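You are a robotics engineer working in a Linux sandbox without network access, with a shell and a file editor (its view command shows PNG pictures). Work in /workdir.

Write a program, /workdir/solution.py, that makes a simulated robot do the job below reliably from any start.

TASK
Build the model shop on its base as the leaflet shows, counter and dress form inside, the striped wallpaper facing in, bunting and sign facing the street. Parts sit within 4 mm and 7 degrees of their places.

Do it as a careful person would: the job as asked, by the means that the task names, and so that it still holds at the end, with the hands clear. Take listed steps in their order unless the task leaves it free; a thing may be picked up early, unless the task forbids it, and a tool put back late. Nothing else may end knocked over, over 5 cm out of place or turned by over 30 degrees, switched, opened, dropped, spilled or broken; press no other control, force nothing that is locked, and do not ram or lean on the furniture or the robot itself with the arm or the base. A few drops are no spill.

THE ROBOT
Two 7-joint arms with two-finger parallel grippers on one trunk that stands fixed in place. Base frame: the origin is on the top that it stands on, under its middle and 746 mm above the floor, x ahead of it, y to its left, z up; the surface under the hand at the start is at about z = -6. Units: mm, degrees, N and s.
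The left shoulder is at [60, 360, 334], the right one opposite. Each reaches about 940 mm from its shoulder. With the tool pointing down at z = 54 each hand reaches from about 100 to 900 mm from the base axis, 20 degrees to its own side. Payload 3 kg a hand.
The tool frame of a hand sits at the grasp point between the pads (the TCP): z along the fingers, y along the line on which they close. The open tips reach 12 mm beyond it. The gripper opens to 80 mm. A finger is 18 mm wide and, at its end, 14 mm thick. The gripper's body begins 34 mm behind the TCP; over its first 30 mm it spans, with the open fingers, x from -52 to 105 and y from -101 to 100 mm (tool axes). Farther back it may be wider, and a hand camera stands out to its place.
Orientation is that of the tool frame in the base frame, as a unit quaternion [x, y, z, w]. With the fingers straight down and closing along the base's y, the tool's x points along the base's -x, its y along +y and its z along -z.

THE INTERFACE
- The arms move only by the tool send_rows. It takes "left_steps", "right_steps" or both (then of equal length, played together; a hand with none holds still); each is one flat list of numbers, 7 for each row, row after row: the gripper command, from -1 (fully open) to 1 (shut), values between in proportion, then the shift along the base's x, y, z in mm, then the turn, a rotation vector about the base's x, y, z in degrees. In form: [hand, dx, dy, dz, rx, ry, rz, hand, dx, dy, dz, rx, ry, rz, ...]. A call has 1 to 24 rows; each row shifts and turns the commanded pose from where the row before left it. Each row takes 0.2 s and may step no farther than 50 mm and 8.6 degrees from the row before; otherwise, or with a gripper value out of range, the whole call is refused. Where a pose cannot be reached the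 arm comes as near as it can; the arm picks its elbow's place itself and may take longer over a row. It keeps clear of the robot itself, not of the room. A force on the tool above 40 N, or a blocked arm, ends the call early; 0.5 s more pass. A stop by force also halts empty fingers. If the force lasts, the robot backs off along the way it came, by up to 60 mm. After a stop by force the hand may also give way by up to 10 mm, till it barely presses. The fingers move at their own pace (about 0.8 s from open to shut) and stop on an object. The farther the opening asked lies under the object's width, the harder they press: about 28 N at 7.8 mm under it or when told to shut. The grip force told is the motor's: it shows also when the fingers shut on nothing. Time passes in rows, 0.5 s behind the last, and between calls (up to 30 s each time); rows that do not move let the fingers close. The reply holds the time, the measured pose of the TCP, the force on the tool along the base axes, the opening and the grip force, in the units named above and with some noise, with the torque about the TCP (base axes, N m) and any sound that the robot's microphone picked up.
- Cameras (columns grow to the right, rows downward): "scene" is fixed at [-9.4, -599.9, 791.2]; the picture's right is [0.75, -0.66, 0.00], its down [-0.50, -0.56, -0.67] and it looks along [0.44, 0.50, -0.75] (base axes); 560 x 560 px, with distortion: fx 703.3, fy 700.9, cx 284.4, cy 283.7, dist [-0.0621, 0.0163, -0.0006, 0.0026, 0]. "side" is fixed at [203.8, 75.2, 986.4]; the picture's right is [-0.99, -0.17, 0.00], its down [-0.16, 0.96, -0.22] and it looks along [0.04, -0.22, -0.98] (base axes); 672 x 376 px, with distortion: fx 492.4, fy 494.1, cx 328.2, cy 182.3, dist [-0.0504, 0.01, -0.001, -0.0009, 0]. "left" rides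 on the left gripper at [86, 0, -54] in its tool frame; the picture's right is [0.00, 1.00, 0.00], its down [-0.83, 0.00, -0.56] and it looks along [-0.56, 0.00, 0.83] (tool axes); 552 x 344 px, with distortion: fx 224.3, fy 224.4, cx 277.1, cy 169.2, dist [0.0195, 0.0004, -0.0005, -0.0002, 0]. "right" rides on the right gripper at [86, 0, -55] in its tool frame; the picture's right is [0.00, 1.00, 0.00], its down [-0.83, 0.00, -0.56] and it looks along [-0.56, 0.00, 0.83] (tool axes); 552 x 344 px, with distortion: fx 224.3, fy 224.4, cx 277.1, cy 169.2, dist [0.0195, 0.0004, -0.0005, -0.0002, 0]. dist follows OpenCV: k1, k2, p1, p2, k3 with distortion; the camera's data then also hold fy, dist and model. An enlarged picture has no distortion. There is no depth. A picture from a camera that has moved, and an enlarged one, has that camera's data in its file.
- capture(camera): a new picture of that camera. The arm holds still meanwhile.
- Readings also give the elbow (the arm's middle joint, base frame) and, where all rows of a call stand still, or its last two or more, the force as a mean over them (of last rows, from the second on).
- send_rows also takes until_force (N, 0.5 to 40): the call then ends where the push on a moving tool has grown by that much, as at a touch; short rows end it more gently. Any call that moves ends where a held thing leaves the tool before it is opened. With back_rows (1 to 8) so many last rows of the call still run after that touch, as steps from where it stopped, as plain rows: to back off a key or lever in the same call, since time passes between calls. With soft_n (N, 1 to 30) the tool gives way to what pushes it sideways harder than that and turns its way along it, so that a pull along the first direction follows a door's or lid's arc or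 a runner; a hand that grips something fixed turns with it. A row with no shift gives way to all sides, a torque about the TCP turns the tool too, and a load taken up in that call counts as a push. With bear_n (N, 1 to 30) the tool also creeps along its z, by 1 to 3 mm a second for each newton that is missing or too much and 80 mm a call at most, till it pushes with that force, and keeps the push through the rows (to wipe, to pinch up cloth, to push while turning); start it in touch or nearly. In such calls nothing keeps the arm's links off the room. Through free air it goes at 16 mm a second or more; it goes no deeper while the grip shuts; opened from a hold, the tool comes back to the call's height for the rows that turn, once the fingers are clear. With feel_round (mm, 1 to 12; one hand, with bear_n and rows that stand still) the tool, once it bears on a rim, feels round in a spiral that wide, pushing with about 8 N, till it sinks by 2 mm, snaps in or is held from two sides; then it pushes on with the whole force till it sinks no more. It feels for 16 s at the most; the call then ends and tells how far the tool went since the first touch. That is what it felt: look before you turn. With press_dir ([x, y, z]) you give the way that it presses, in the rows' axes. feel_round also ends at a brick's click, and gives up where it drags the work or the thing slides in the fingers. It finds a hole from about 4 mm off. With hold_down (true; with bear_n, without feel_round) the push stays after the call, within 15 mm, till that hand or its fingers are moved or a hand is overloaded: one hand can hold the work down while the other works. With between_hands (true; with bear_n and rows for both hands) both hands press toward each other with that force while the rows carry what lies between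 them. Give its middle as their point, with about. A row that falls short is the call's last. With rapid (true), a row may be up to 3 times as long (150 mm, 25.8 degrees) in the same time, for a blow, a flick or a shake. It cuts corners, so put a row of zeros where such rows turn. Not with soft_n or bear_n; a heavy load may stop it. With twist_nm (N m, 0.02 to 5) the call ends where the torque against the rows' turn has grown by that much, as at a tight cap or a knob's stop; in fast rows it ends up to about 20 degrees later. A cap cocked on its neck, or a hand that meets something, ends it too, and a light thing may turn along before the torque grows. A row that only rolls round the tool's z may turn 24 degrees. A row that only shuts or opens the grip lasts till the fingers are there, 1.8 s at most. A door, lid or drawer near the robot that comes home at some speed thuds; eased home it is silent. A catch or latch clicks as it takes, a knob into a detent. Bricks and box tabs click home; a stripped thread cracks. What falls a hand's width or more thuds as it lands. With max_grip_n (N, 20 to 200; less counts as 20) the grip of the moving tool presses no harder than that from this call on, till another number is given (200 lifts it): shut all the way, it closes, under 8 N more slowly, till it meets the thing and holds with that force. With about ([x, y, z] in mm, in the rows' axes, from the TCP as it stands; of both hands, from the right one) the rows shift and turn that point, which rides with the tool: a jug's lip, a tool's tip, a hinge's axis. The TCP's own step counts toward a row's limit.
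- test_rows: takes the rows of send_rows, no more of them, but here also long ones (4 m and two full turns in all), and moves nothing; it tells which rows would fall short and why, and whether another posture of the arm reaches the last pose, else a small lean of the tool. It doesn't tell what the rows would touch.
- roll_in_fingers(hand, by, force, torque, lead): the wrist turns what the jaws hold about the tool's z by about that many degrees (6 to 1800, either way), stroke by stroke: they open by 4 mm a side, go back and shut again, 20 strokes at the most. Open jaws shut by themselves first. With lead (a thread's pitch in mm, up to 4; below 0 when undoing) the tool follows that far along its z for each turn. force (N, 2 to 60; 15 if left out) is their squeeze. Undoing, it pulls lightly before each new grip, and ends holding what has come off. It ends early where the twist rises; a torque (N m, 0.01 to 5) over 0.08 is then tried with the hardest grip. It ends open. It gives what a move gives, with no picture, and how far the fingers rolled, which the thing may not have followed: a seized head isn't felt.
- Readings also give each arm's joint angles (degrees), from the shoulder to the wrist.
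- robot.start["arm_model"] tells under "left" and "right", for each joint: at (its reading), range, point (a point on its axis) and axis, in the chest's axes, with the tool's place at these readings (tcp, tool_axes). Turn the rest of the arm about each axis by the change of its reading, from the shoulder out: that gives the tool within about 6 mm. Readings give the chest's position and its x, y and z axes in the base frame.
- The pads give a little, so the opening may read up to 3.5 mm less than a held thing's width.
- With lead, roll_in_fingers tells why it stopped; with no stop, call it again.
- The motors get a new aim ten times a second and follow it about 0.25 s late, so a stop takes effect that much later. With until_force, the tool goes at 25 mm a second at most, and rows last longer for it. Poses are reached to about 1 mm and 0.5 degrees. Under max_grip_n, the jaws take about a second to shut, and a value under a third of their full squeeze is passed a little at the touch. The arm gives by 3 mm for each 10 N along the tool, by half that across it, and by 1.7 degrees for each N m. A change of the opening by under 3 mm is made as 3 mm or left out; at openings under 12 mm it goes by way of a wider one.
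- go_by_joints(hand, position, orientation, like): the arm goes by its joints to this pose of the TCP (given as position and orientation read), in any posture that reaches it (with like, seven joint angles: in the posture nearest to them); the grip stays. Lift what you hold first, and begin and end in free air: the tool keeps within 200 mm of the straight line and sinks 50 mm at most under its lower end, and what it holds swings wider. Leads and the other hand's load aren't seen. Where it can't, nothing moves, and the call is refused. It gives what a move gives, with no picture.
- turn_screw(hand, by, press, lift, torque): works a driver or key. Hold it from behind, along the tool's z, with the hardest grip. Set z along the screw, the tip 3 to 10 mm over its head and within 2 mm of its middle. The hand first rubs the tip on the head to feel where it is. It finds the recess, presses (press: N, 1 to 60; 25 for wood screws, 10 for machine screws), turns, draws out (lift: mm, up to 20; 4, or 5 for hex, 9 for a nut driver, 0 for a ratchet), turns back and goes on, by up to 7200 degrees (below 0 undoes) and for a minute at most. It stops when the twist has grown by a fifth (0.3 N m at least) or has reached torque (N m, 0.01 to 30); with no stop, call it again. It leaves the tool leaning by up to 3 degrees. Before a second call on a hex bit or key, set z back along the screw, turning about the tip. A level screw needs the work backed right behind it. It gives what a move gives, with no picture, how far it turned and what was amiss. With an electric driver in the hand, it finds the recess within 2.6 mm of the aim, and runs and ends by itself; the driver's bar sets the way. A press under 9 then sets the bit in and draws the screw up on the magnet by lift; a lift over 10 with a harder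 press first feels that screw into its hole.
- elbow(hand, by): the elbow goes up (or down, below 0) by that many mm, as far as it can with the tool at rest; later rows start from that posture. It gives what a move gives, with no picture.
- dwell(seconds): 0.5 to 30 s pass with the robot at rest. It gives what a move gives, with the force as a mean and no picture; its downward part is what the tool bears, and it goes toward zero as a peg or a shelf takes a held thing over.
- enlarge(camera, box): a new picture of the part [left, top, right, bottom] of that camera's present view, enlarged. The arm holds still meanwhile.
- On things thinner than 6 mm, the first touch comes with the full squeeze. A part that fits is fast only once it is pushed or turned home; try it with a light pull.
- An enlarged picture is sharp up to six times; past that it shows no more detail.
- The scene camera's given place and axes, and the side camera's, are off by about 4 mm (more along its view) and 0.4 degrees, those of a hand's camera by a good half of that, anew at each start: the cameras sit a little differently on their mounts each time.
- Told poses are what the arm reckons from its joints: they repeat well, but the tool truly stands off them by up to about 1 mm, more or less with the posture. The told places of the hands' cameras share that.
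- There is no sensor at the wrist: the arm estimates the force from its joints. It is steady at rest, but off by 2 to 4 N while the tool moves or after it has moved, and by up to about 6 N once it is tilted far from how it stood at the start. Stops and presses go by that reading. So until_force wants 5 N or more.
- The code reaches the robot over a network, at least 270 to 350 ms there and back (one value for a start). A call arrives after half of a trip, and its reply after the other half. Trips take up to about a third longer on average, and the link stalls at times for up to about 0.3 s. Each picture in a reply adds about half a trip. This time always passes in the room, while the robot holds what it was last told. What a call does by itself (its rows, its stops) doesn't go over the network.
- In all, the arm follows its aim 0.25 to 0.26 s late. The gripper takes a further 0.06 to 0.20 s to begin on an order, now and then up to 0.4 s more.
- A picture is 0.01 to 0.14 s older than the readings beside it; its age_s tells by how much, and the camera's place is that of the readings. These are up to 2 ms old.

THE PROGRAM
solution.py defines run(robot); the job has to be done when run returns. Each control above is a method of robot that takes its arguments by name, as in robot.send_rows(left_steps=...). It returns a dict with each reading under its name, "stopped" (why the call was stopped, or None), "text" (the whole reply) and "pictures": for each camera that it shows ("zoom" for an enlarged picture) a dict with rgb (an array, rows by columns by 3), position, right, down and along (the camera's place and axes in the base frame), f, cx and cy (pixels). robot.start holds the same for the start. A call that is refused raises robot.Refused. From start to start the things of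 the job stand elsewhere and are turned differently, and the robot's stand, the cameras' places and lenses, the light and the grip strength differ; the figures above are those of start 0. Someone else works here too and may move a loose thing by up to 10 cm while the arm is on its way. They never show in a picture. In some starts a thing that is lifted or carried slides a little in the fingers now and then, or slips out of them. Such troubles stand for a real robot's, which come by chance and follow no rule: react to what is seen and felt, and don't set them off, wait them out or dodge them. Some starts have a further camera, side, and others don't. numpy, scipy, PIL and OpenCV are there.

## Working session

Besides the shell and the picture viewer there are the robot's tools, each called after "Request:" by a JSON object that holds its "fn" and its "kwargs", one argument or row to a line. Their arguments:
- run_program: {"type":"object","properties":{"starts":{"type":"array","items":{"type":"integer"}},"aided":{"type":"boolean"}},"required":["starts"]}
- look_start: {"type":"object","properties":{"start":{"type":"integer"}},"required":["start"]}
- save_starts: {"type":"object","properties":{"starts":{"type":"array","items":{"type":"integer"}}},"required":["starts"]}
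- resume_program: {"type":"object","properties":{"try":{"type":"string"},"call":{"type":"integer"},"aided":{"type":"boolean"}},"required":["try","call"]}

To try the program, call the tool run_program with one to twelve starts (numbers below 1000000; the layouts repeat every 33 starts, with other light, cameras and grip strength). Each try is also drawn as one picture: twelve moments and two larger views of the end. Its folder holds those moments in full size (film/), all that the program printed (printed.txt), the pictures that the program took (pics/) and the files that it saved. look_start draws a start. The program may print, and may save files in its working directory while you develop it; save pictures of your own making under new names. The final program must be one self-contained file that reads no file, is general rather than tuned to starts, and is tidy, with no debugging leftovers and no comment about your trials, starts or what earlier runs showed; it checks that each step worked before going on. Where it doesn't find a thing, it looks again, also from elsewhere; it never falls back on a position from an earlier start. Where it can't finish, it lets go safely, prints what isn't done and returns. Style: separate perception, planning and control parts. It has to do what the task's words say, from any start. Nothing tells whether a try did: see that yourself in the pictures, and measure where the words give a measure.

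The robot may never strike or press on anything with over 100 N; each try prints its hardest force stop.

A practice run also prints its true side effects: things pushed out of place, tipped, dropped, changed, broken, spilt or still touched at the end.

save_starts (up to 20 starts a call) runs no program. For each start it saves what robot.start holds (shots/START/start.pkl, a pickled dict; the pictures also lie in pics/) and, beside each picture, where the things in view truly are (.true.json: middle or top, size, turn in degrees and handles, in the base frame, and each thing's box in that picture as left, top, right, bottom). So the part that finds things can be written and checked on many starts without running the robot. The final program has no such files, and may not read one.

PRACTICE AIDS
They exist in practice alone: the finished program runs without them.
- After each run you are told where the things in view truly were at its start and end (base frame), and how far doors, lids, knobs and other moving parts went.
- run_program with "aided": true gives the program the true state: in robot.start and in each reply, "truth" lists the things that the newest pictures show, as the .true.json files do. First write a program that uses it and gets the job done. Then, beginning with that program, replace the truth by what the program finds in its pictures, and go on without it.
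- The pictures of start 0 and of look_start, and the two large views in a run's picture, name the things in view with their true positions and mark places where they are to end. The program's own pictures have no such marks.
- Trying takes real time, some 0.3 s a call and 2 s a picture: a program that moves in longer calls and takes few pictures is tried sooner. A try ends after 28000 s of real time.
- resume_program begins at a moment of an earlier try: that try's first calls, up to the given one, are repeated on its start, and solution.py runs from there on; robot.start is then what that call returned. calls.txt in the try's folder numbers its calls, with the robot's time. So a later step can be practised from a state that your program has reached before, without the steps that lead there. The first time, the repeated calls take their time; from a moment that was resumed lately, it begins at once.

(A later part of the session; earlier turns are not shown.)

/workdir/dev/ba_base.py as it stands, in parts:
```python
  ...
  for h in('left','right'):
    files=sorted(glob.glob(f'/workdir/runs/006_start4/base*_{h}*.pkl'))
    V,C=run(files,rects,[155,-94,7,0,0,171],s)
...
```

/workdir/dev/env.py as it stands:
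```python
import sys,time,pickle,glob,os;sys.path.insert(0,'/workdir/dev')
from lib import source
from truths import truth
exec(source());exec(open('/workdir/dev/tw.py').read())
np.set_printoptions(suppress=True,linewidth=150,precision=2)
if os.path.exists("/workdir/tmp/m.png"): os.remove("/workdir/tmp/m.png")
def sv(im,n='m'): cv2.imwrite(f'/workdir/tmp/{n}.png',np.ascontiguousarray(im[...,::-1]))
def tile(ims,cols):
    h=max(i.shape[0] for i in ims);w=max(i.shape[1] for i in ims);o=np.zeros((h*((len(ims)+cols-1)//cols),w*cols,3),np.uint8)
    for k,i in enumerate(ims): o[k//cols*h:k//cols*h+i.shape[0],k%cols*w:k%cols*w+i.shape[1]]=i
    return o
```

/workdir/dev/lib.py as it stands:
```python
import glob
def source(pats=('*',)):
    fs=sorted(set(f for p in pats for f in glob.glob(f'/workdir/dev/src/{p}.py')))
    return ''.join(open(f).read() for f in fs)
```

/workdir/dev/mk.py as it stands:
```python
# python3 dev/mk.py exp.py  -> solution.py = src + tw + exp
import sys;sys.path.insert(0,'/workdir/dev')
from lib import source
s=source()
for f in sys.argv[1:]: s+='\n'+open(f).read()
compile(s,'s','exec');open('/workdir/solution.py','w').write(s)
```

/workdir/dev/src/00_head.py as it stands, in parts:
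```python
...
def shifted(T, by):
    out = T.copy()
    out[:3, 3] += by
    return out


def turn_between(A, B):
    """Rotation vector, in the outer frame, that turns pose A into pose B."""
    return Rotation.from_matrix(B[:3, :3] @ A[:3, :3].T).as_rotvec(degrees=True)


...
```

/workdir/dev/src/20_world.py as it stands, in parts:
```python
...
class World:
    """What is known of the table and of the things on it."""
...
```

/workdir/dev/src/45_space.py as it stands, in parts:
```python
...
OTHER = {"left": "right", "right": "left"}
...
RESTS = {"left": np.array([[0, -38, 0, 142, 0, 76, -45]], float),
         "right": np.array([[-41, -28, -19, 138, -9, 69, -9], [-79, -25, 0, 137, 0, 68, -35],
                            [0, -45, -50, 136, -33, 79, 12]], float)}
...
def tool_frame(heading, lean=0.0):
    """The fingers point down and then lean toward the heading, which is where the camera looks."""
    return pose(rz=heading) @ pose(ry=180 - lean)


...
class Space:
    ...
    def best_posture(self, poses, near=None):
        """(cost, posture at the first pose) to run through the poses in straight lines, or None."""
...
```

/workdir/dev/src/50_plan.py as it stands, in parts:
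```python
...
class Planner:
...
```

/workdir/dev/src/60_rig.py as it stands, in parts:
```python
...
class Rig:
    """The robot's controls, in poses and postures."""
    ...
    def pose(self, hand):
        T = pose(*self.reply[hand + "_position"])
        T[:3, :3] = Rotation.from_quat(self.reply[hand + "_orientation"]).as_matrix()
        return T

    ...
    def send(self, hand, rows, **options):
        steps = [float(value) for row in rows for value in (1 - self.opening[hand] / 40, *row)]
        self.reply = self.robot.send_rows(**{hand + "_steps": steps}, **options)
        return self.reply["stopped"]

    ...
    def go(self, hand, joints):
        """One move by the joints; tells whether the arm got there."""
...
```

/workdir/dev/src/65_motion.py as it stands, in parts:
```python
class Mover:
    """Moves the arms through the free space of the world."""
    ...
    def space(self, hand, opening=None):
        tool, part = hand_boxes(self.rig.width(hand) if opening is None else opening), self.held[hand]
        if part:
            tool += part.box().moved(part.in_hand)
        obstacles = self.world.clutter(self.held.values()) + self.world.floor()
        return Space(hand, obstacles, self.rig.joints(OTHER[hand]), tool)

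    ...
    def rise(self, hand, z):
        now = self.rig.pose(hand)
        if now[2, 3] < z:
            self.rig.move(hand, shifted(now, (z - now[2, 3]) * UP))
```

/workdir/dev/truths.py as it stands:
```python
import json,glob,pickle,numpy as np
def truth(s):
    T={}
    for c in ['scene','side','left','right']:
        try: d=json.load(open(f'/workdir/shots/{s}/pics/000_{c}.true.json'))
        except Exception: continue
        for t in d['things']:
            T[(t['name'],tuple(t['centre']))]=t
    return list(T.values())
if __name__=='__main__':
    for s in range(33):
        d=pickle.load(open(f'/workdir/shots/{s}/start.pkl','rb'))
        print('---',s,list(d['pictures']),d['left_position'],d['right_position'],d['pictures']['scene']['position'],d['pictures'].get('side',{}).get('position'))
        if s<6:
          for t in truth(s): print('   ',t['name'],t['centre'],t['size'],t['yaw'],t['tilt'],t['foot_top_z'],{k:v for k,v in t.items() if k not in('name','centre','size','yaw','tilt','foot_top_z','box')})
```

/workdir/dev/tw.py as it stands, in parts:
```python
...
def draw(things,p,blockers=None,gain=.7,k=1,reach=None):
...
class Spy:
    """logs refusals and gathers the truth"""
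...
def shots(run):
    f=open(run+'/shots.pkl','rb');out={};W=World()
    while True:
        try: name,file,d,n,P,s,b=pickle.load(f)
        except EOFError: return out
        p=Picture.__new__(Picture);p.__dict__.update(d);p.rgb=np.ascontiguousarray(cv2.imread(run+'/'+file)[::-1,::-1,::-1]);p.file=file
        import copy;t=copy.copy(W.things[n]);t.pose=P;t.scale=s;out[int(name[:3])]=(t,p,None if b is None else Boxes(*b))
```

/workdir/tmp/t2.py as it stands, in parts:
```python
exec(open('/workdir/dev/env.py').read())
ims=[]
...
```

```bash
cd /workdir; cut -c1-200 runs/014_start0/log.txt | sed 's/+-.*//' ; cat > dev/show.py <<'EOF'
exec(open('/workdir/dev/env.py').read())
S=shots(glob.glob('/workdir/runs/'+sys.argv[1]+'*')[0]);ims=[]
for a in sys.argv[2:]:
    ks=list(map(int,a.split('+')));p=S[ks[0]][1]
    im=draw([S[ks[0]][0]],p,S[ks[0]][2]).copy()
    for k in ks[1:]:
        o=draw([S[k][0]],p,S[k][2]);m=(o!=draw([],p)).any(-1);im[m]=o[m]
    cv2.putText(im,a+' '+S[ks[0]][0].name,(4,14),0,.5,(255,0,255),1,cv2.LINE_AA);ims.append(im)
sv(tile(ims,3 if len(ims)>4 or len(ims)==3 else 2))
EOF
```

```text
     7 REFUSED go_by_joints {'hand': 'left', 'position': [174.2, -181.0, 88.3], 'like': [63.7, 27.1, 20.2, 123.4, -61.5, 45.4, -48.0], 'orientation': [1.0, -0.0, 0.3, -0.0]} it found no way there; not
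     9 REFUSED go_by_joints {'hand': 'left', 'position': [174.2, -181.0, 88.3], 'like': [63.7, 27.1, 20.2, 123.4, -61.5, 45.4, -48.0], 'orientation': [1.0, -0.0, 0.3, -0.0]} it found no way there; not
     9 REFUSED go_by_joints {'hand': 'left', 'position': [174.2, -181.0, 88.3], 'like': [63.7, 27.1, 20.2, 123.4, -61.5, 45.4, -48.0], 'orientation': [1.0, -0.0, 0.3, -0.0]} it found no way there; not
    11 REFUSED go_by_joints {'hand': 'left', 'position': [174.2, -181.0, 88.3], 'like': [63.7, 27.1, 20.2, 123.4, -61.5, 45.4, -48.0], 'orientation': [1.0, -0.0, 0.3, -0.0]} it found no way there; not
    30 calibrated left 0.988 1.07 [ 1.08 -0.88 -1.1  -0.05 -0.14 -0.02]
    44 GO off 6.941 None [  51.   -6.   -5.  161.  -75.   24. -116.] [44.3, -6.1, 1.5, 160.8, -74.4, 22.7, -116.3]
    63 calibrated right 0.998 1.07 [ 1.71  0.22  4.01 -0.03 -0.08  0.17]
    63 ==== stand left 1.745 lean 15.0
    79   fit 001_stand 0.80/106 [ 1.6   0.72  0.18  0.    0.   -0.  ] 
    82   fit 002_stand 0.81/209 [-0.19 -0.13  0.4  -0.   -0.   -0.  ] 
    85   fit 003_stand 0.83/166 [ 0.21  0.3  -0.36 -0.    0.   -0.  ] 
    88 settle 2 [0.7  0.18 0.31] [0.06 0.07 0.01]
    90 shut 14.0 14.985 [-0.4  1.7 -1. ]
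    96   fit 004_stand 0.84/100 [ 0.62 -0.94 -0.59  0.09 -1.66 -0.  ] 
    96   fit 005_base 1.00/208 [ 0.78 -0.44 -0.82 -0.02  0.05  0.03] 
   104   fit 006_stand 0.80/100 [ 0.18  0.15 -0.06 -0.09 -0.63  0.  ] 
   104   fit 007_base 0.99/296 [ 0.1   0.22  0.25 -0.01  0.05 -0.  ] 
   108 settle 2 [0.14 0.34 0.02] [ 0.02 -0.06 -0.01]
   112 pushed [ 0.14  0.46 -0.09] [-0.2  2.8  6.3] None
   112   fit 008_stand 0.85/68 [ 0.03  0.01 -0.21  0.03  2.72 -0.  ] 
   112   fit 009_base 0.99/267 [ 0.25  0.28  0.14 -0.04  0.01  0.06] 
   112 before release [-1.17 -0.46  0.08]
   117   fit 010_stand 0.84/84 [-0.33 -0.48 -0.    0.13 -0.22 -0.  ] 
   119 ==== counter left 1.439 lean 0.0
   124   fit 011_counter 0.92/63 [-0.62 -0.07 -0.12  0.   -0.    0.48] 
   126   fit 012_counter 0.91/128 [ 0.12  0.05  0.4   0.   -0.    0.09] 
   129   fit 013_counter 0.90/130 [-0.28 -0.02 -0.19  0.    0.   -0.06] 
   132 settle 2 [ 0.38 -0.1  -0.25] [0.16 0.2  0.16]
   134 shut 18.4 19.267 [ 0.2 -0.9 -2.3]
   141   fit 014_counter 0.81/59 [ 0.07 -0.32 -0.    0.01  0.56  0.06] 
   141   fit 015_base 0.93/387 [-0.33 -0.29 -0.61 -0.   -0.01  0.  ] 
   149   fit 016_counter 0.95/58 [-0.18 -0.15 -0.43 -0.03  0.2   0.2 ] 
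   149   fit 017_base 0.99/308 [ 0.13 -0.11  0.44  0.05 -0.02  0.01] 
   154 settle 2 [-0.25  0.2   0.34] [ 0.29 -0.11 -0.23]
   157   REPLY send_rows stopped in row 12 (left hand): the force on the tool changed by as much as was asked; the commanded pose now lies on the row's line, as far along as the tool got ["stopped in 
   157 pushed [-0.86  0.51  0.1 ] [ 0.9 -2.2  1.4] stopped in row 12 (left hand): the force on the tool changed by as much as was asked; the commanded pose now lies on the row's line, as far along as 
   157   fit 018_counter 0.93/48 [-0.41  0.09 -0.19  0.04  0.05 -0.01] 
   157   fit 019_base 1.00/300 [-0.12  0.36  0.19  0.01 -0.   -0.02] 
   157 before release [-0.37  0.2   0.1 ]
   161   fit 020_counter 0.99/55 [ 0.18 -0.09 -0.51  0.58 -0.7  -0.22] 
   164 ==== dress form left 1.482 lean 0.0
   168   fit 021_dress_form 0.73/127 [-1.01 -0.43  0.45 -0.    0.    0.  ] 
   170   fit 022_dress_form 0.71/260 [ 0.14  0.33  0.82  0.   -0.    0.  ] 
   173   fit 023_dress_form 0.64/263 [-0.28 -0.09 -0.18  0.   -0.    0.  ] 
   175 settle 1 [-0.06  0.12 -0.19] [ 0.09  0.07 -0.05]
   177 shut 17.2 20.337 [0.3 0.2 2.2]
   177 TROUBLE the dress form is not where it was
   182 ==== dress form left 1.475 lean 0.0
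   186   fit 024_dress_form 0.73/127 [-0.97 -0.75  0.65 -0.   -0.    0.  ] 
   188   fit 025_dress_form 0.71/260 [ 0.08  0.22  0.52  0.   -0.    0.  ] 
   191   fit 026_dress_form 0.65/265 [-0.21 -0.13 -0.23  0.   -0.    0.  ] 
   195 settle 2 [ 0.21 -0.42  0.17] [-0.37  0.29 -0.05]
   197 shut 17.2 20.337 [ 0.4 -0.1 -0.6]
   197 TROUBLE the dress form is not where it was
   201 ==== dress form left 1.475 lean 0.0
   206   fit 027_dress_form 0.74/125 [-0.96 -0.8   0.56 -0.   -0.    0.  ] 
   208   fit 028_dress_form 0.70/258 [-0.12  0.11  0.04 -0.   -0.    0.  ] 
   211   fit 029_dress_form 0.66/268 [ 0.26  0.57  0.68  0.   -0.    0.  ] 
   214 settle 2 [-0.66 -0.03 -0.59] [ 0.02  0.16 -0.05]
   217 shut 17.2 20.337 [0.2 0.2 1.4]
   217 TROUBLE the dress form is not where it was
   222 ==== long wall left 2.007 lean 15.0
   230   fit 030_long_wall 0.98/37 [ 1.29 -0.85  0.11  0.   -0.   -0.44] 
   232   fit 031_long_wall 0.93/94 [-0.24  0.04  0.24  0.   -0.   -0.03] 
   235   fit 032_long_wall 0.92/122 [-0.14  0.    0.47  0.    0.   -0.02] 
   240 settle 2 [-0.4  -0.65 -0.05] [-0.02 -0.29 -0.01]
   242 shut 4.4 4.281 [-1.6  1.3 -0.4]
   247   fit 033_long_wall 0.86/65 [ 0.17  0.25 -0.02  0.13 -0.16 -0.14] 
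   247   fit 034_base 1.00/248 [-0.27 -0.12 -0.3  -0.   -0.04  0.03] 
   255   fit 035_long_wall 1.00/65 [0.08 0.21 0.05 0.02 0.38 0.16] 
   255   fit 036_base 1.00/310 [ 0.2  -0.1   0.15  0.    0.04 -0.04] 
   260 settle 2 [-0.24  0.61 -1.12] [-0.12  0.02 -0.34]
   263   REPLY send_rows stopped in row 12 (left hand): the force on the tool changed by as much as was asked; the commanded pose now lies on the row's line, as far along as the tool got ["stopped in 
   263 pushed [-0.89  0.57  0.21] [1.2 0.5 1.2] stopped in row 12 (left hand): the force on the tool changed by as much as was asked; the commanded pose now lies on the row's line, as far along as the
   263   fit 037_long_wall 0.93/51 [ 0.02 -0.02  0.05  0.29  0.01 -0.04] 
   263   fit 038_base 1.00/310 [-0.05  0.18 -0.04 -0.02  0.02 -0.01] 
   263 before release [-0.87 -0.01  0.21]
   267   fit 039_long_wall 0.97/40 [-0.09 -0.55 -0.3  -0.32 -0.21  0.07] 
   270 ==== left wall left 1.558 lean 0.0
   275   fit 040_left_wall 0.96/42 [-0.47 -0.34  0.29  0.   -0.   -0.43] 
   277   fit 041_left_wall 0.96/110 [-0.37 -0.06  0.92  0.   -0.    0.09] 
   280   fit 042_left_wall 0.91/110 [ 0.27 -0.11 -0.76  0.    0.   -0.11] 
   284 settle 2 [-0.3   0.08  0.59] [ 0.02 -0.16 -0.22]
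   286 shut 4.4 4.281 [-1.1  0.3 -1.8]
   295   fit 043_left_wall 0.96/55 [ 0.24  0.15 -0.07  0.11  0.15 -0.2 ] 
   295   fit 044_base 0.98/441 [-0.43  0.26 -0.11 -0.06  0.    0.02] 
   302   fit 045_left_wall 0.97/29 [ 0.14 -0.06  0.05  0.23 -0.09  0.03] 
   302   fit 046_base 1.00/204 [-0.09 -0.11  0.03 -0.02 -0.04  0.02] 
   307 settle 2 [0.46 0.91 0.43] [ 0.03  0.21 -0.13]
   310   REPLY send_rows stopped in row 12 (left hand): the force on the tool changed by as much as was asked; the commanded pose now lies on the row's line, as far along as the tool got ["stopped in 
   310 pushed [ 0.34 -0.57  0.26] [-0.8 -0.8  2. ] stopped in row 12 (left hand): the force on the tool changed by as much as was asked; the commanded pose now lies on the row's line, as far along as 
   310   fit 047_left_wall 1.00/22 [0.17 0.15 0.06 0.11 0.24 0.  ] 
   310   fit 048_base 0.98/116 [ 0.37 -0.11 -0.17  0.    0.01  0.04] 
   310 before release [-0.02  0.07  0.36]
   315   fit 049_left_wall 0.95/27 [0.05 0.01 0.33 0.44 0.05 0.13] 
   317 ==== right wall left 2.129 lean 15.0
   324   fit 050_right_wall 0.98/55 [-0.22 -1.31  0.63  0.    0.   -0.55] 
   326   fit 051_right_wall 0.96/105 [ 0.02  0.03 -0.05  0.    0.    0.03] 
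   329   fit 052_right_wall 0.90/79 [-0.34 -0.01  0.24  0.    0.    0.01] 
   333 settle 2 [-0.64 -0.26 -0.15] [-0.13 -0.06 -0.05]
   335 shut 4.4 4.281 [-1.   2.7 -0.3]
   342   fit 053_right_wall 0.69/53 [-1.32  0.19 -0.12 -0.09  0.92  0.23] 
   342   fit 054_base 1.00/114 [ 0.23 -0.3   0.14 -0.   -0.    0.06] 
   350   REPLY send_rows stopped in row 5 (left hand): the force on the tool changed by as much as was asked; the commanded pose now lies on the row's line, as far along as the tool got ["stopped in r
   350 TROUBLE blocked
```

```bash
cd /workdir && python3 dev/show.py 014 6 23 35 37 45 46 52 53 54; grep -A1 "350 " runs/014_start0/log.txt | cut -c1-900; tail -12 runs/014_start0/calls.txt
```

```text
   350   REPLY send_rows stopped in row 5 (left hand): the force on the tool changed by as much as was asked; the commanded pose now lies on the row's line, as far along as the tool got ["stopped in row 5 (left hand): the force on the tool changed by as much as was asked; the commanded pose now lies on the row's line, as far along as the tool got"]
   350 TROUBLE blocked
216 336.2 s send_rows
217 338.1 s send_rows
218 340.2 s go_by_joints
219 342.5 s go_by_joints
220 342.9 s enlarge
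221 343.4 s enlarge
222 344.6 s send_rows
223 350.5 s send_rows
224 352.2 s send_rows
225 354.6 s send_rows
226 354.9 s enlarge
227 355.4 s capture
```

View /workdir/tmp/m.png

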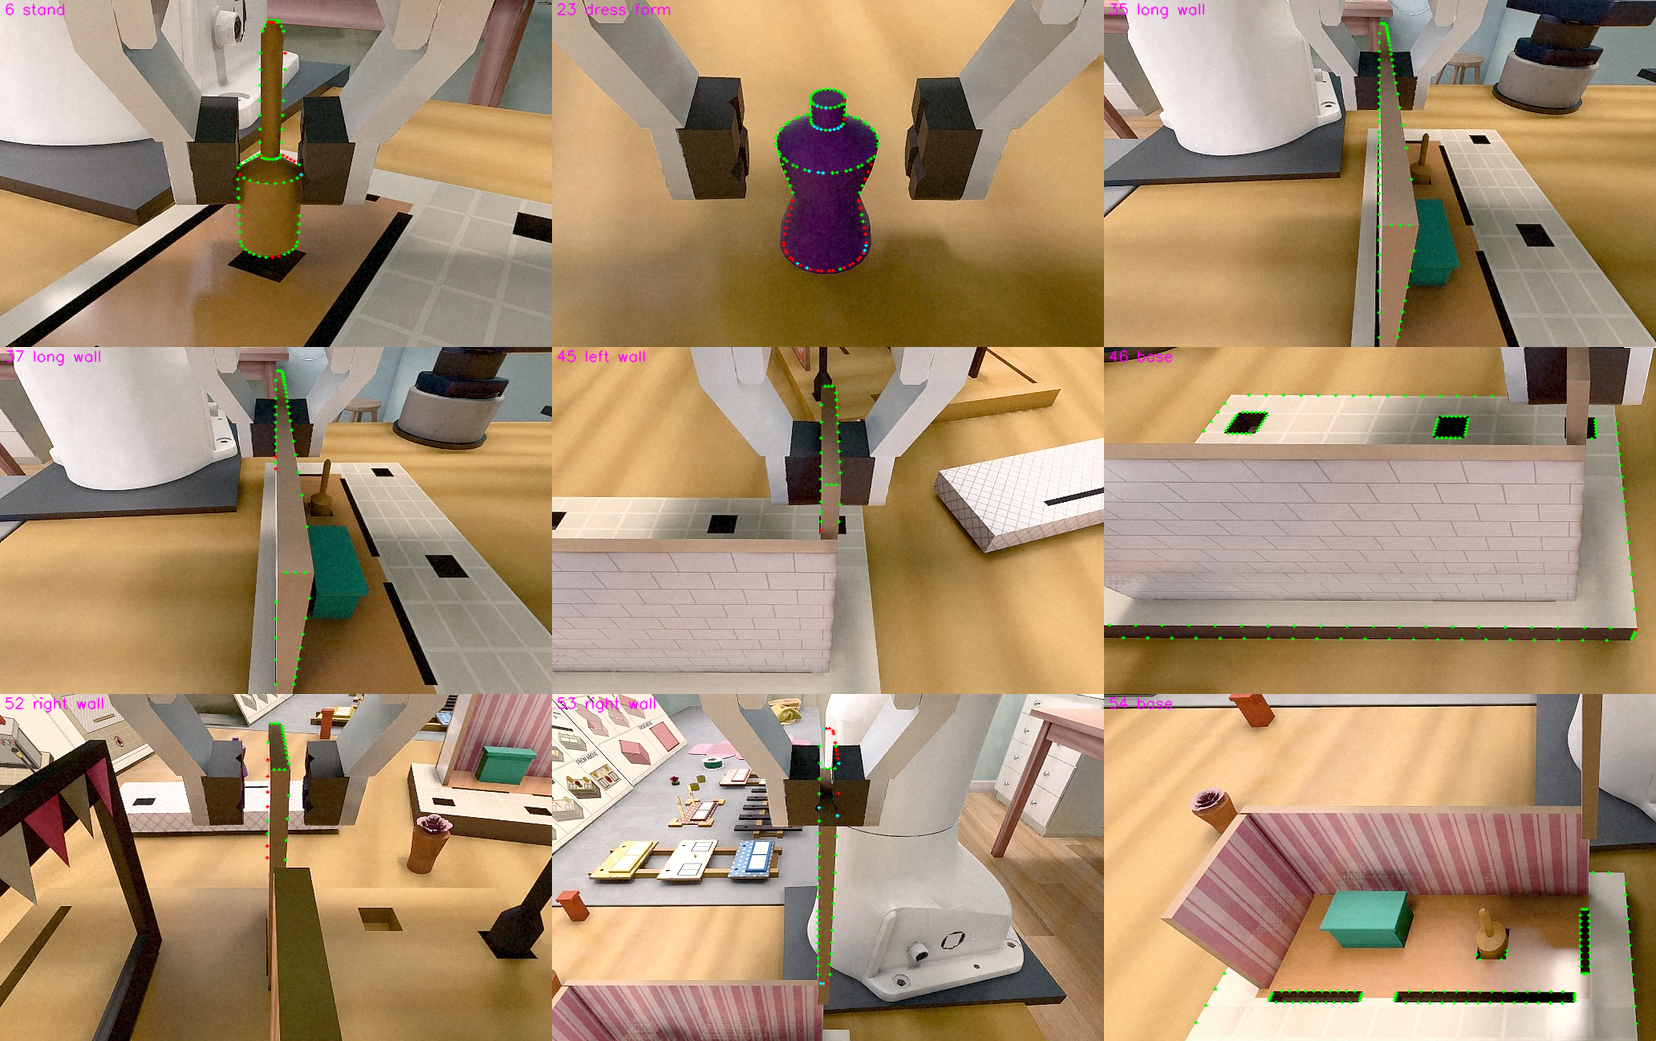

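```bash
cd /workdir && cat > dev/e_fine.py <<'EOF'
def run(robot):
    robot=Spy(robot);rig=Rig(robot);W=World();P=Planner(W);M=Mover(rig,W);h='left'
    for k in OTHER: M.rise(k,380)
    M.go('right',RESTS['right'][0])
    for S in (shifted(tool_frame(-80),(285,-210,200)),shifted(tool_frame(0),(300,100,200))):
        M.go(h,M.space(h).best_posture([S])[1]);T0=rig.pose(h);print('go err',(T0-S)[:3,3],turn_between(S,T0));cum=np.zeros(6)
        def do(tag,rows,**o):
            nonlocal cum
            rows=[np.r_[r,np.zeros(6-len(r))] for r in rows];rig.send(h,rows,**o);cum=cum+np.sum(rows,0);T=rig.pose(h)
            print(tag,cum[:3],'err',(T-S)[:3,3]-cum[:3],turn_between(S,T)-cum[3:])
        do('still',[[0]]*2);do('still',[[0]]*8)
        do('down',[[0,0,-20]]*3);do('still',[[0]]*5)
        for k in range(5): do('x.3',[[.3]])
        for k in range(5): do('y.3',[[0,.3]])
        for k in range(4): do('z-1',[[0,0,-1]])
        do('slow',[[0,0,-1.2]]*10);do('slowF',[[0,0,-1.2]]*10,until_force=8)
        do('wig',[[1,1,1],[-1.8,-1.8,-1.8],[1.4,1.4,1.4],[-1,-1,-1],[.4,.4,.4],[0]])
        do('x5',[[2.5]]*2);do('x-5',[[-2.5]]*2);do('y5',[[0,2.5]]*2);do('y-5',[[0,-2.5]]*2);do('up',[[0,0,2.5]]*2);do('dn',[[0,0,-2.5]]*2)
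        rig.reply=robot.dwell(seconds=5);do('dw',[[0]])
EOF
python3 dev/mk.py dev/tw.py dev/e_fine.py
```

```text
(no output)
```

Request:
{"fn": "run_program", "kwargs": {
  "starts": [0],
  "aided": true
}}

```text
start 0: the program ran to its end; ended at 99 s after 64 calls; force stops 0; side effects: none; picture: runs/015_start0/film.png
truly, at the start (base frame, mm): shop base middle [209.0, -181.0, 2.0], turned 176.0 degrees; shop counter middle [185.0, 16.0, 11.0], turned -26.0 degrees; dress form stand middle [351.0, -349.0, 17.0], turned -163.0 degrees; dress form middle [481.0, -227.0, 12.0], turned 15.0 degrees; long shop wall middle [480.0, 95.0, 42.0], turned -78.0 degrees; short shop wall middle [329.0, 113.0, 42.0], turned -78.0 degrees; short shop wall middle [395.0, 28.0, 42.0], turned -78.0 degrees; gate panel middle [377.0, 117.0, 42.0], turned -78.0 degrees; window panel middle [432.0, 85.0, 42.0], turned -78.0 degrees; shop roof middle [458.0, -117.0, 4.0], turned 14.0 degrees; shop sign middle [283.0, 93.0, 17.0], turned -78.0 degrees; chimney middle [400.0, -410.0, 12.0], turned 180.0 degrees; rose pot middle [320.0, -71.0, 10.0], turned -118.0 degrees; rose pot middle [369.0, -298.0, 10.0], turned -177.0 degrees; street lamp middle [301.0, 9.0, 45.0], turned -78.0 degrees; shop leaflet middle [692.0, -119.0, 122.0], turned -91.0 degrees
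truly, at the end (base frame, mm): shop base middle [209.0, -181.0, 2.0], turned 176.0 degrees; shop counter middle [185.0, 16.0, 11.0], turned -26.0 degrees; dress form stand middle [351.0, -349.0, 17.0], turned -163.0 degrees; dress form middle [481.0, -227.0, 12.0], turned 15.0 degrees; long shop wall middle [480.0, 95.0, 42.0], turned -78.0 degrees; short shop wall middle [329.0, 113.0, 42.0], turned -78.0 degrees; short shop wall middle [395.0, 28.0, 42.0], turned -78.0 degrees; gate panel middle [377.0, 117.0, 42.0], turned -78.0 degrees; window panel middle [432.0, 85.0, 42.0], turned -78.0 degrees; shop roof middle [458.0, -117.0, 4.0], turned 14.0 degrees; shop sign middle [283.0, 93.0, 17.0], turned -78.0 degrees; chimney middle [400.0, -410.0, 12.0], turned 180.0 degrees; rose pot middle [320.0, -71.0, 10.0], turned -118.0 degrees; rose pot middle [369.0, -298.0, 10.0], turned -177.0 degrees; street lamp middle [301.0, 9.0, 45.0], turned -78.0 degrees; wall rack middle [385.0, 75.0, 2.0], turned -78.0 degrees
err [-0.4 -0.2 -0.3] [-0.09  0.07  0.14]
z-1 [  1.5   1.5 -64. ] err [-0.4 -0.1 -0.6] [-0.09  0.07  0.14]
slow [  1.5   1.5 -76. ] err [-0.3 -0.3  0.6] [-0.09  0.07  0.14]
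slowF [  1.5   1.5 -88. ] err [-0.3  0.2  0.1] [-0.09  0.07  0.14]
wig [  1.5   1.5 -88. ] err [-0.3  0.3 -0.1] [-0.09  0.07  0.14]
x5 [  6.5   1.5 -88. ] err [ 0.2  0.3 -0.2] [-0.09  0.07  0.14]
x-5 [  1.5   1.5 -88. ] err [-0.2 -0.4 -0.3] [-0.09  0.07  0.14]
y5 [  1.5   6.5 -88. ] err [ 0.2 -0.1 -0.4] [-0.25  0.06  0.14]
y-5 [  1.5   1.5 -88. ] err [ 0.  -0.2  0. ] [-0.09  0.07 -0.02]
up [  1.5   1.5 -83. ] err [ 0.4 -0.1  0. ] [-0.09  0.07  0.14]
dn [  1.5   1.5 -88. ] err [ 0.  -0.2 -0.7] [-0.09  0.07  0.14]
dw [  1.5   1.5 -88. ] err [ 0.1 -0.2 -0.5] [-0.09  0.07  0.14]
go err [ 0.1  0.4 -0.3] [-0.    0.11  0.34]
still [0. 0. 0.] err [ 0.1  0.1 -0.3] [0.11 0.11 0.11]
still [0. 0. 0.] err [ 0.1  0.1 -0.3] [0.11 0.11 0.23]
down [  0.   0. -60.] err [-0.3 -0.5 -0.1] [0.11 0.11 0.11]
still [  0.   0. -60.] err [-0.4 -0.5  0.1] [0.11 0.11 0.11]
x.3 [  0.3   0.  -60. ] err [0.2 0.2 0.5] [0.11 0.11 0.23]
x.3 [  0.6   0.  -60. ] err [-0.2  0.1  0.5] [0.11 0.11 0.23]
x.3 [  0.9   0.  -60. ] err [-0.5  0.1  0.5] [0.11 0.11 0.23]
x.3 [  1.2   0.  -60. ] err [ 0.1 -0.2  0.1] [0.11 0.11 0.23]
x.3 [  1.5   0.  -60. ] err [-0.3 -0.2  0.1] [0.11 0.11 0.23]
y.3 [  1.5   0.3 -60. ] err [0.4 0.1 0.3] [0.11 0.11 0.23]
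y.3 [  1.5   0.6 -60. ] err [ 0.3 -0.3  0.3] [0.11 0.11 0.23]
y.3 [  1.5   0.9 -60. ] err [-0.1 -0.1  0.2] [0.11 0.11 0.23]
y.3 [  1.5   1.2 -60. ] err [-0.1 -0.5  0.2] [0.11 0.11 0.23]
y.3 [  1.5   1.5 -60. ] err [-0.1 -0.8  0.2] [0.11 0.11 0.11]
z-1 [  1.5   1.5 -61. ] err [ 0.7  0.3 -0.2] [0.11 0.23 0.23]
z-1 [  1.5   1.5 -62. ] err [0.6 0.  0. ] [0.11 0.11 0.23]
z-1 [  1.5   1.5 -63. ] err [ 0.6  0.4 -0.2] [0.11 0.11 0.23]
z-1 [  1.5   1.5 -64. ] err [ 0.6  0.3 -0.1] [0.11 0.11 0.11]
slow [  1.5   1.5 -76. ] err [-0.3 -0.2  0.1] [0.11 0.11 0.23]
slowF [  1.5   1.5 -88. ] err [-0.1 -0.4  0. ] [0.11 0.11 0.23]
wig [  1.5   1.5 -88. ] err [-0.3 -0.5  0.1] [0.11 0.11 0.23]
x5 [  6.5   1.5 -88. ] err [-0.1  0.   0. ] [0.11 0.11 0.11]
x-5 [  1.5   1.5 -88. ] err [0.3 0.4 0. ] [0.11 0.11 0.23]
y5 [  1.5   6.5 -88. ] err [ 0.4 -0.1 -0.3] [0.11 0.11 0.11]
y-5 [  1.5   1.5 -88. ] err [ 0.2  0.4 -0.1] [0.11 0.11 0.23]
up [  1.5   1.5 -83. ] err [0.2 0.  0.3] [0.11 0.11 0.11]
dn [  1.5   1.5 -88. ] err [ 0.3 -0.2  0.2] [0.11 0.11 0.23]
dw [  1.5   1.5 -88. ] err [ 0.2 -0.3  0.2] [0.11 0.11 0.23]
```

```bash
cd /workdir && head -42 runs/015_start0/printed.txt
```

```text
go err [-0.5 -0.2 -0.2] [ 0.09 -0.07  0.14]
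still [0. 0. 0.] err [-0.2  0.  -0.1] [-0.09  0.07  0.14]
still [0. 0. 0.] err [-0.3  0.  -0.1] [-0.09  0.07  0.14]
down [  0.   0. -60.] err [-0.2 -0.1  0.3] [-0.09  0.07  0.14]
still [  0.   0. -60.] err [-0.1 -0.1 -0.2] [-0.09  0.07  0.14]
x.3 [  0.3   0.  -60. ] err [-0.4 -0.1 -0.2] [-0.09  0.07  0.14]
x.3 [  0.6   0.  -60. ] err [-0.7  0.  -0.2] [-0.09  0.07  0.14]
x.3 [  0.9   0.  -60. ] err [ 0.3  0.  -0.2] [-0.09  0.07  0.14]
x.3 [  1.2   0.  -60. ] err [-0.   0.  -0.2] [-0.09  0.07  0.14]
x.3 [  1.5   0.  -60. ] err [-0.3  0.  -0.2] [-0.09  0.07  0.14]
y.3 [  1.5   0.3 -60. ] err [-0.3 -0.3 -0.2] [-0.09  0.07  0.14]
y.3 [  1.5   0.6 -60. ] err [ 0.5  0.1 -0.3] [-0.09  0.07  0.14]
y.3 [  1.5   0.9 -60. ] err [ 0.6 -0.2 -0.2] [-0.09  0.07  0.14]
y.3 [  1.5   1.2 -60. ] err [-0.3  0.2 -0.2] [-0.09  0.07  0.14]
y.3 [  1.5   1.5 -60. ] err [-0.3 -0.2 -0.2] [-0.09  0.07  0.14]
z-1 [  1.5   1.5 -61. ] err [-0.3 -0.3 -0.4] [-0.09  0.07  0.14]
z-1 [  1.5   1.5 -62. ] err [-0.5 -0.3 -0.3] [-0.09  0.07  0.14]
z-1 [  1.5   1.5 -63. ] err [-0.4 -0.2 -0.3] [-0.09  0.07  0.14]
z-1 [  1.5   1.5 -64. ] err [-0.4 -0.1 -0.6] [-0.09  0.07  0.14]
slow [  1.5   1.5 -76. ] err [-0.3 -0.3  0.6] [-0.09  0.07  0.14]
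slowF [  1.5   1.5 -88. ] err [-0.3  0.2  0.1] [-0.09  0.07  0.14]
wig [  1.5   1.5 -88. ] err [-0.3  0.3 -0.1] [-0.09  0.07  0.14]
x5 [  6.5   1.5 -88. ] err [ 0.2  0.3 -0.2] [-0.09  0.07  0.14]
x-5 [  1.5   1.5 -88. ] err [-0.2 -0.4 -0.3] [-0.09  0.07  0.14]
y5 [  1.5   6.5 -88. ] err [ 0.2 -0.1 -0.4] [-0.25  0.06  0.14]
y-5 [  1.5   1.5 -88. ] err [ 0.  -0.2  0. ] [-0.09  0.07 -0.02]
up [  1.5   1.5 -83. ] err [ 0.4 -0.1  0. ] [-0.09  0.07  0.14]
dn [  1.5   1.5 -88. ] err [ 0.  -0.2 -0.7] [-0.09  0.07  0.14]
dw [  1.5   1.5 -88. ] err [ 0.1 -0.2 -0.5] [-0.09  0.07  0.14]
go err [ 0.1  0.4 -0.3] [-0.    0.11  0.34]
still [0. 0. 0.] err [ 0.1  0.1 -0.3] [0.11 0.11 0.11]
still [0. 0. 0.] err [ 0.1  0.1 -0.3] [0.11 0.11 0.23]
down [  0.   0. -60.] err [-0.3 -0.5 -0.1] [0.11 0.11 0.11]
still [  0.   0. -60.] err [-0.4 -0.5  0.1] [0.11 0.11 0.11]
x.3 [  0.3   0.  -60. ] err [0.2 0.2 0.5] [0.11 0.11 0.23]
x.3 [  0.6   0.  -60. ] err [-0.2  0.1  0.5] [0.11 0.11 0.23]
x.3 [  0.9   0.  -60. ] err [-0.5  0.1  0.5] [0.11 0.11 0.23]
x.3 [  1.2   0.  -60. ] err [ 0.1 -0.2  0.1] [0.11 0.11 0.23]
x.3 [  1.5   0.  -60. ] err [-0.3 -0.2  0.1] [0.11 0.11 0.23]
y.3 [  1.5   0.3 -60. ] err [0.4 0.1 0.3] [0.11 0.11 0.23]
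y.3 [  1.5   0.6 -60. ] err [ 0.3 -0.3  0.3] [0.11 0.11 0.23]
y.3 [  1.5   0.9 -60. ] err [-0.1 -0.1  0.2] [0.11 0.11 0.23]
```

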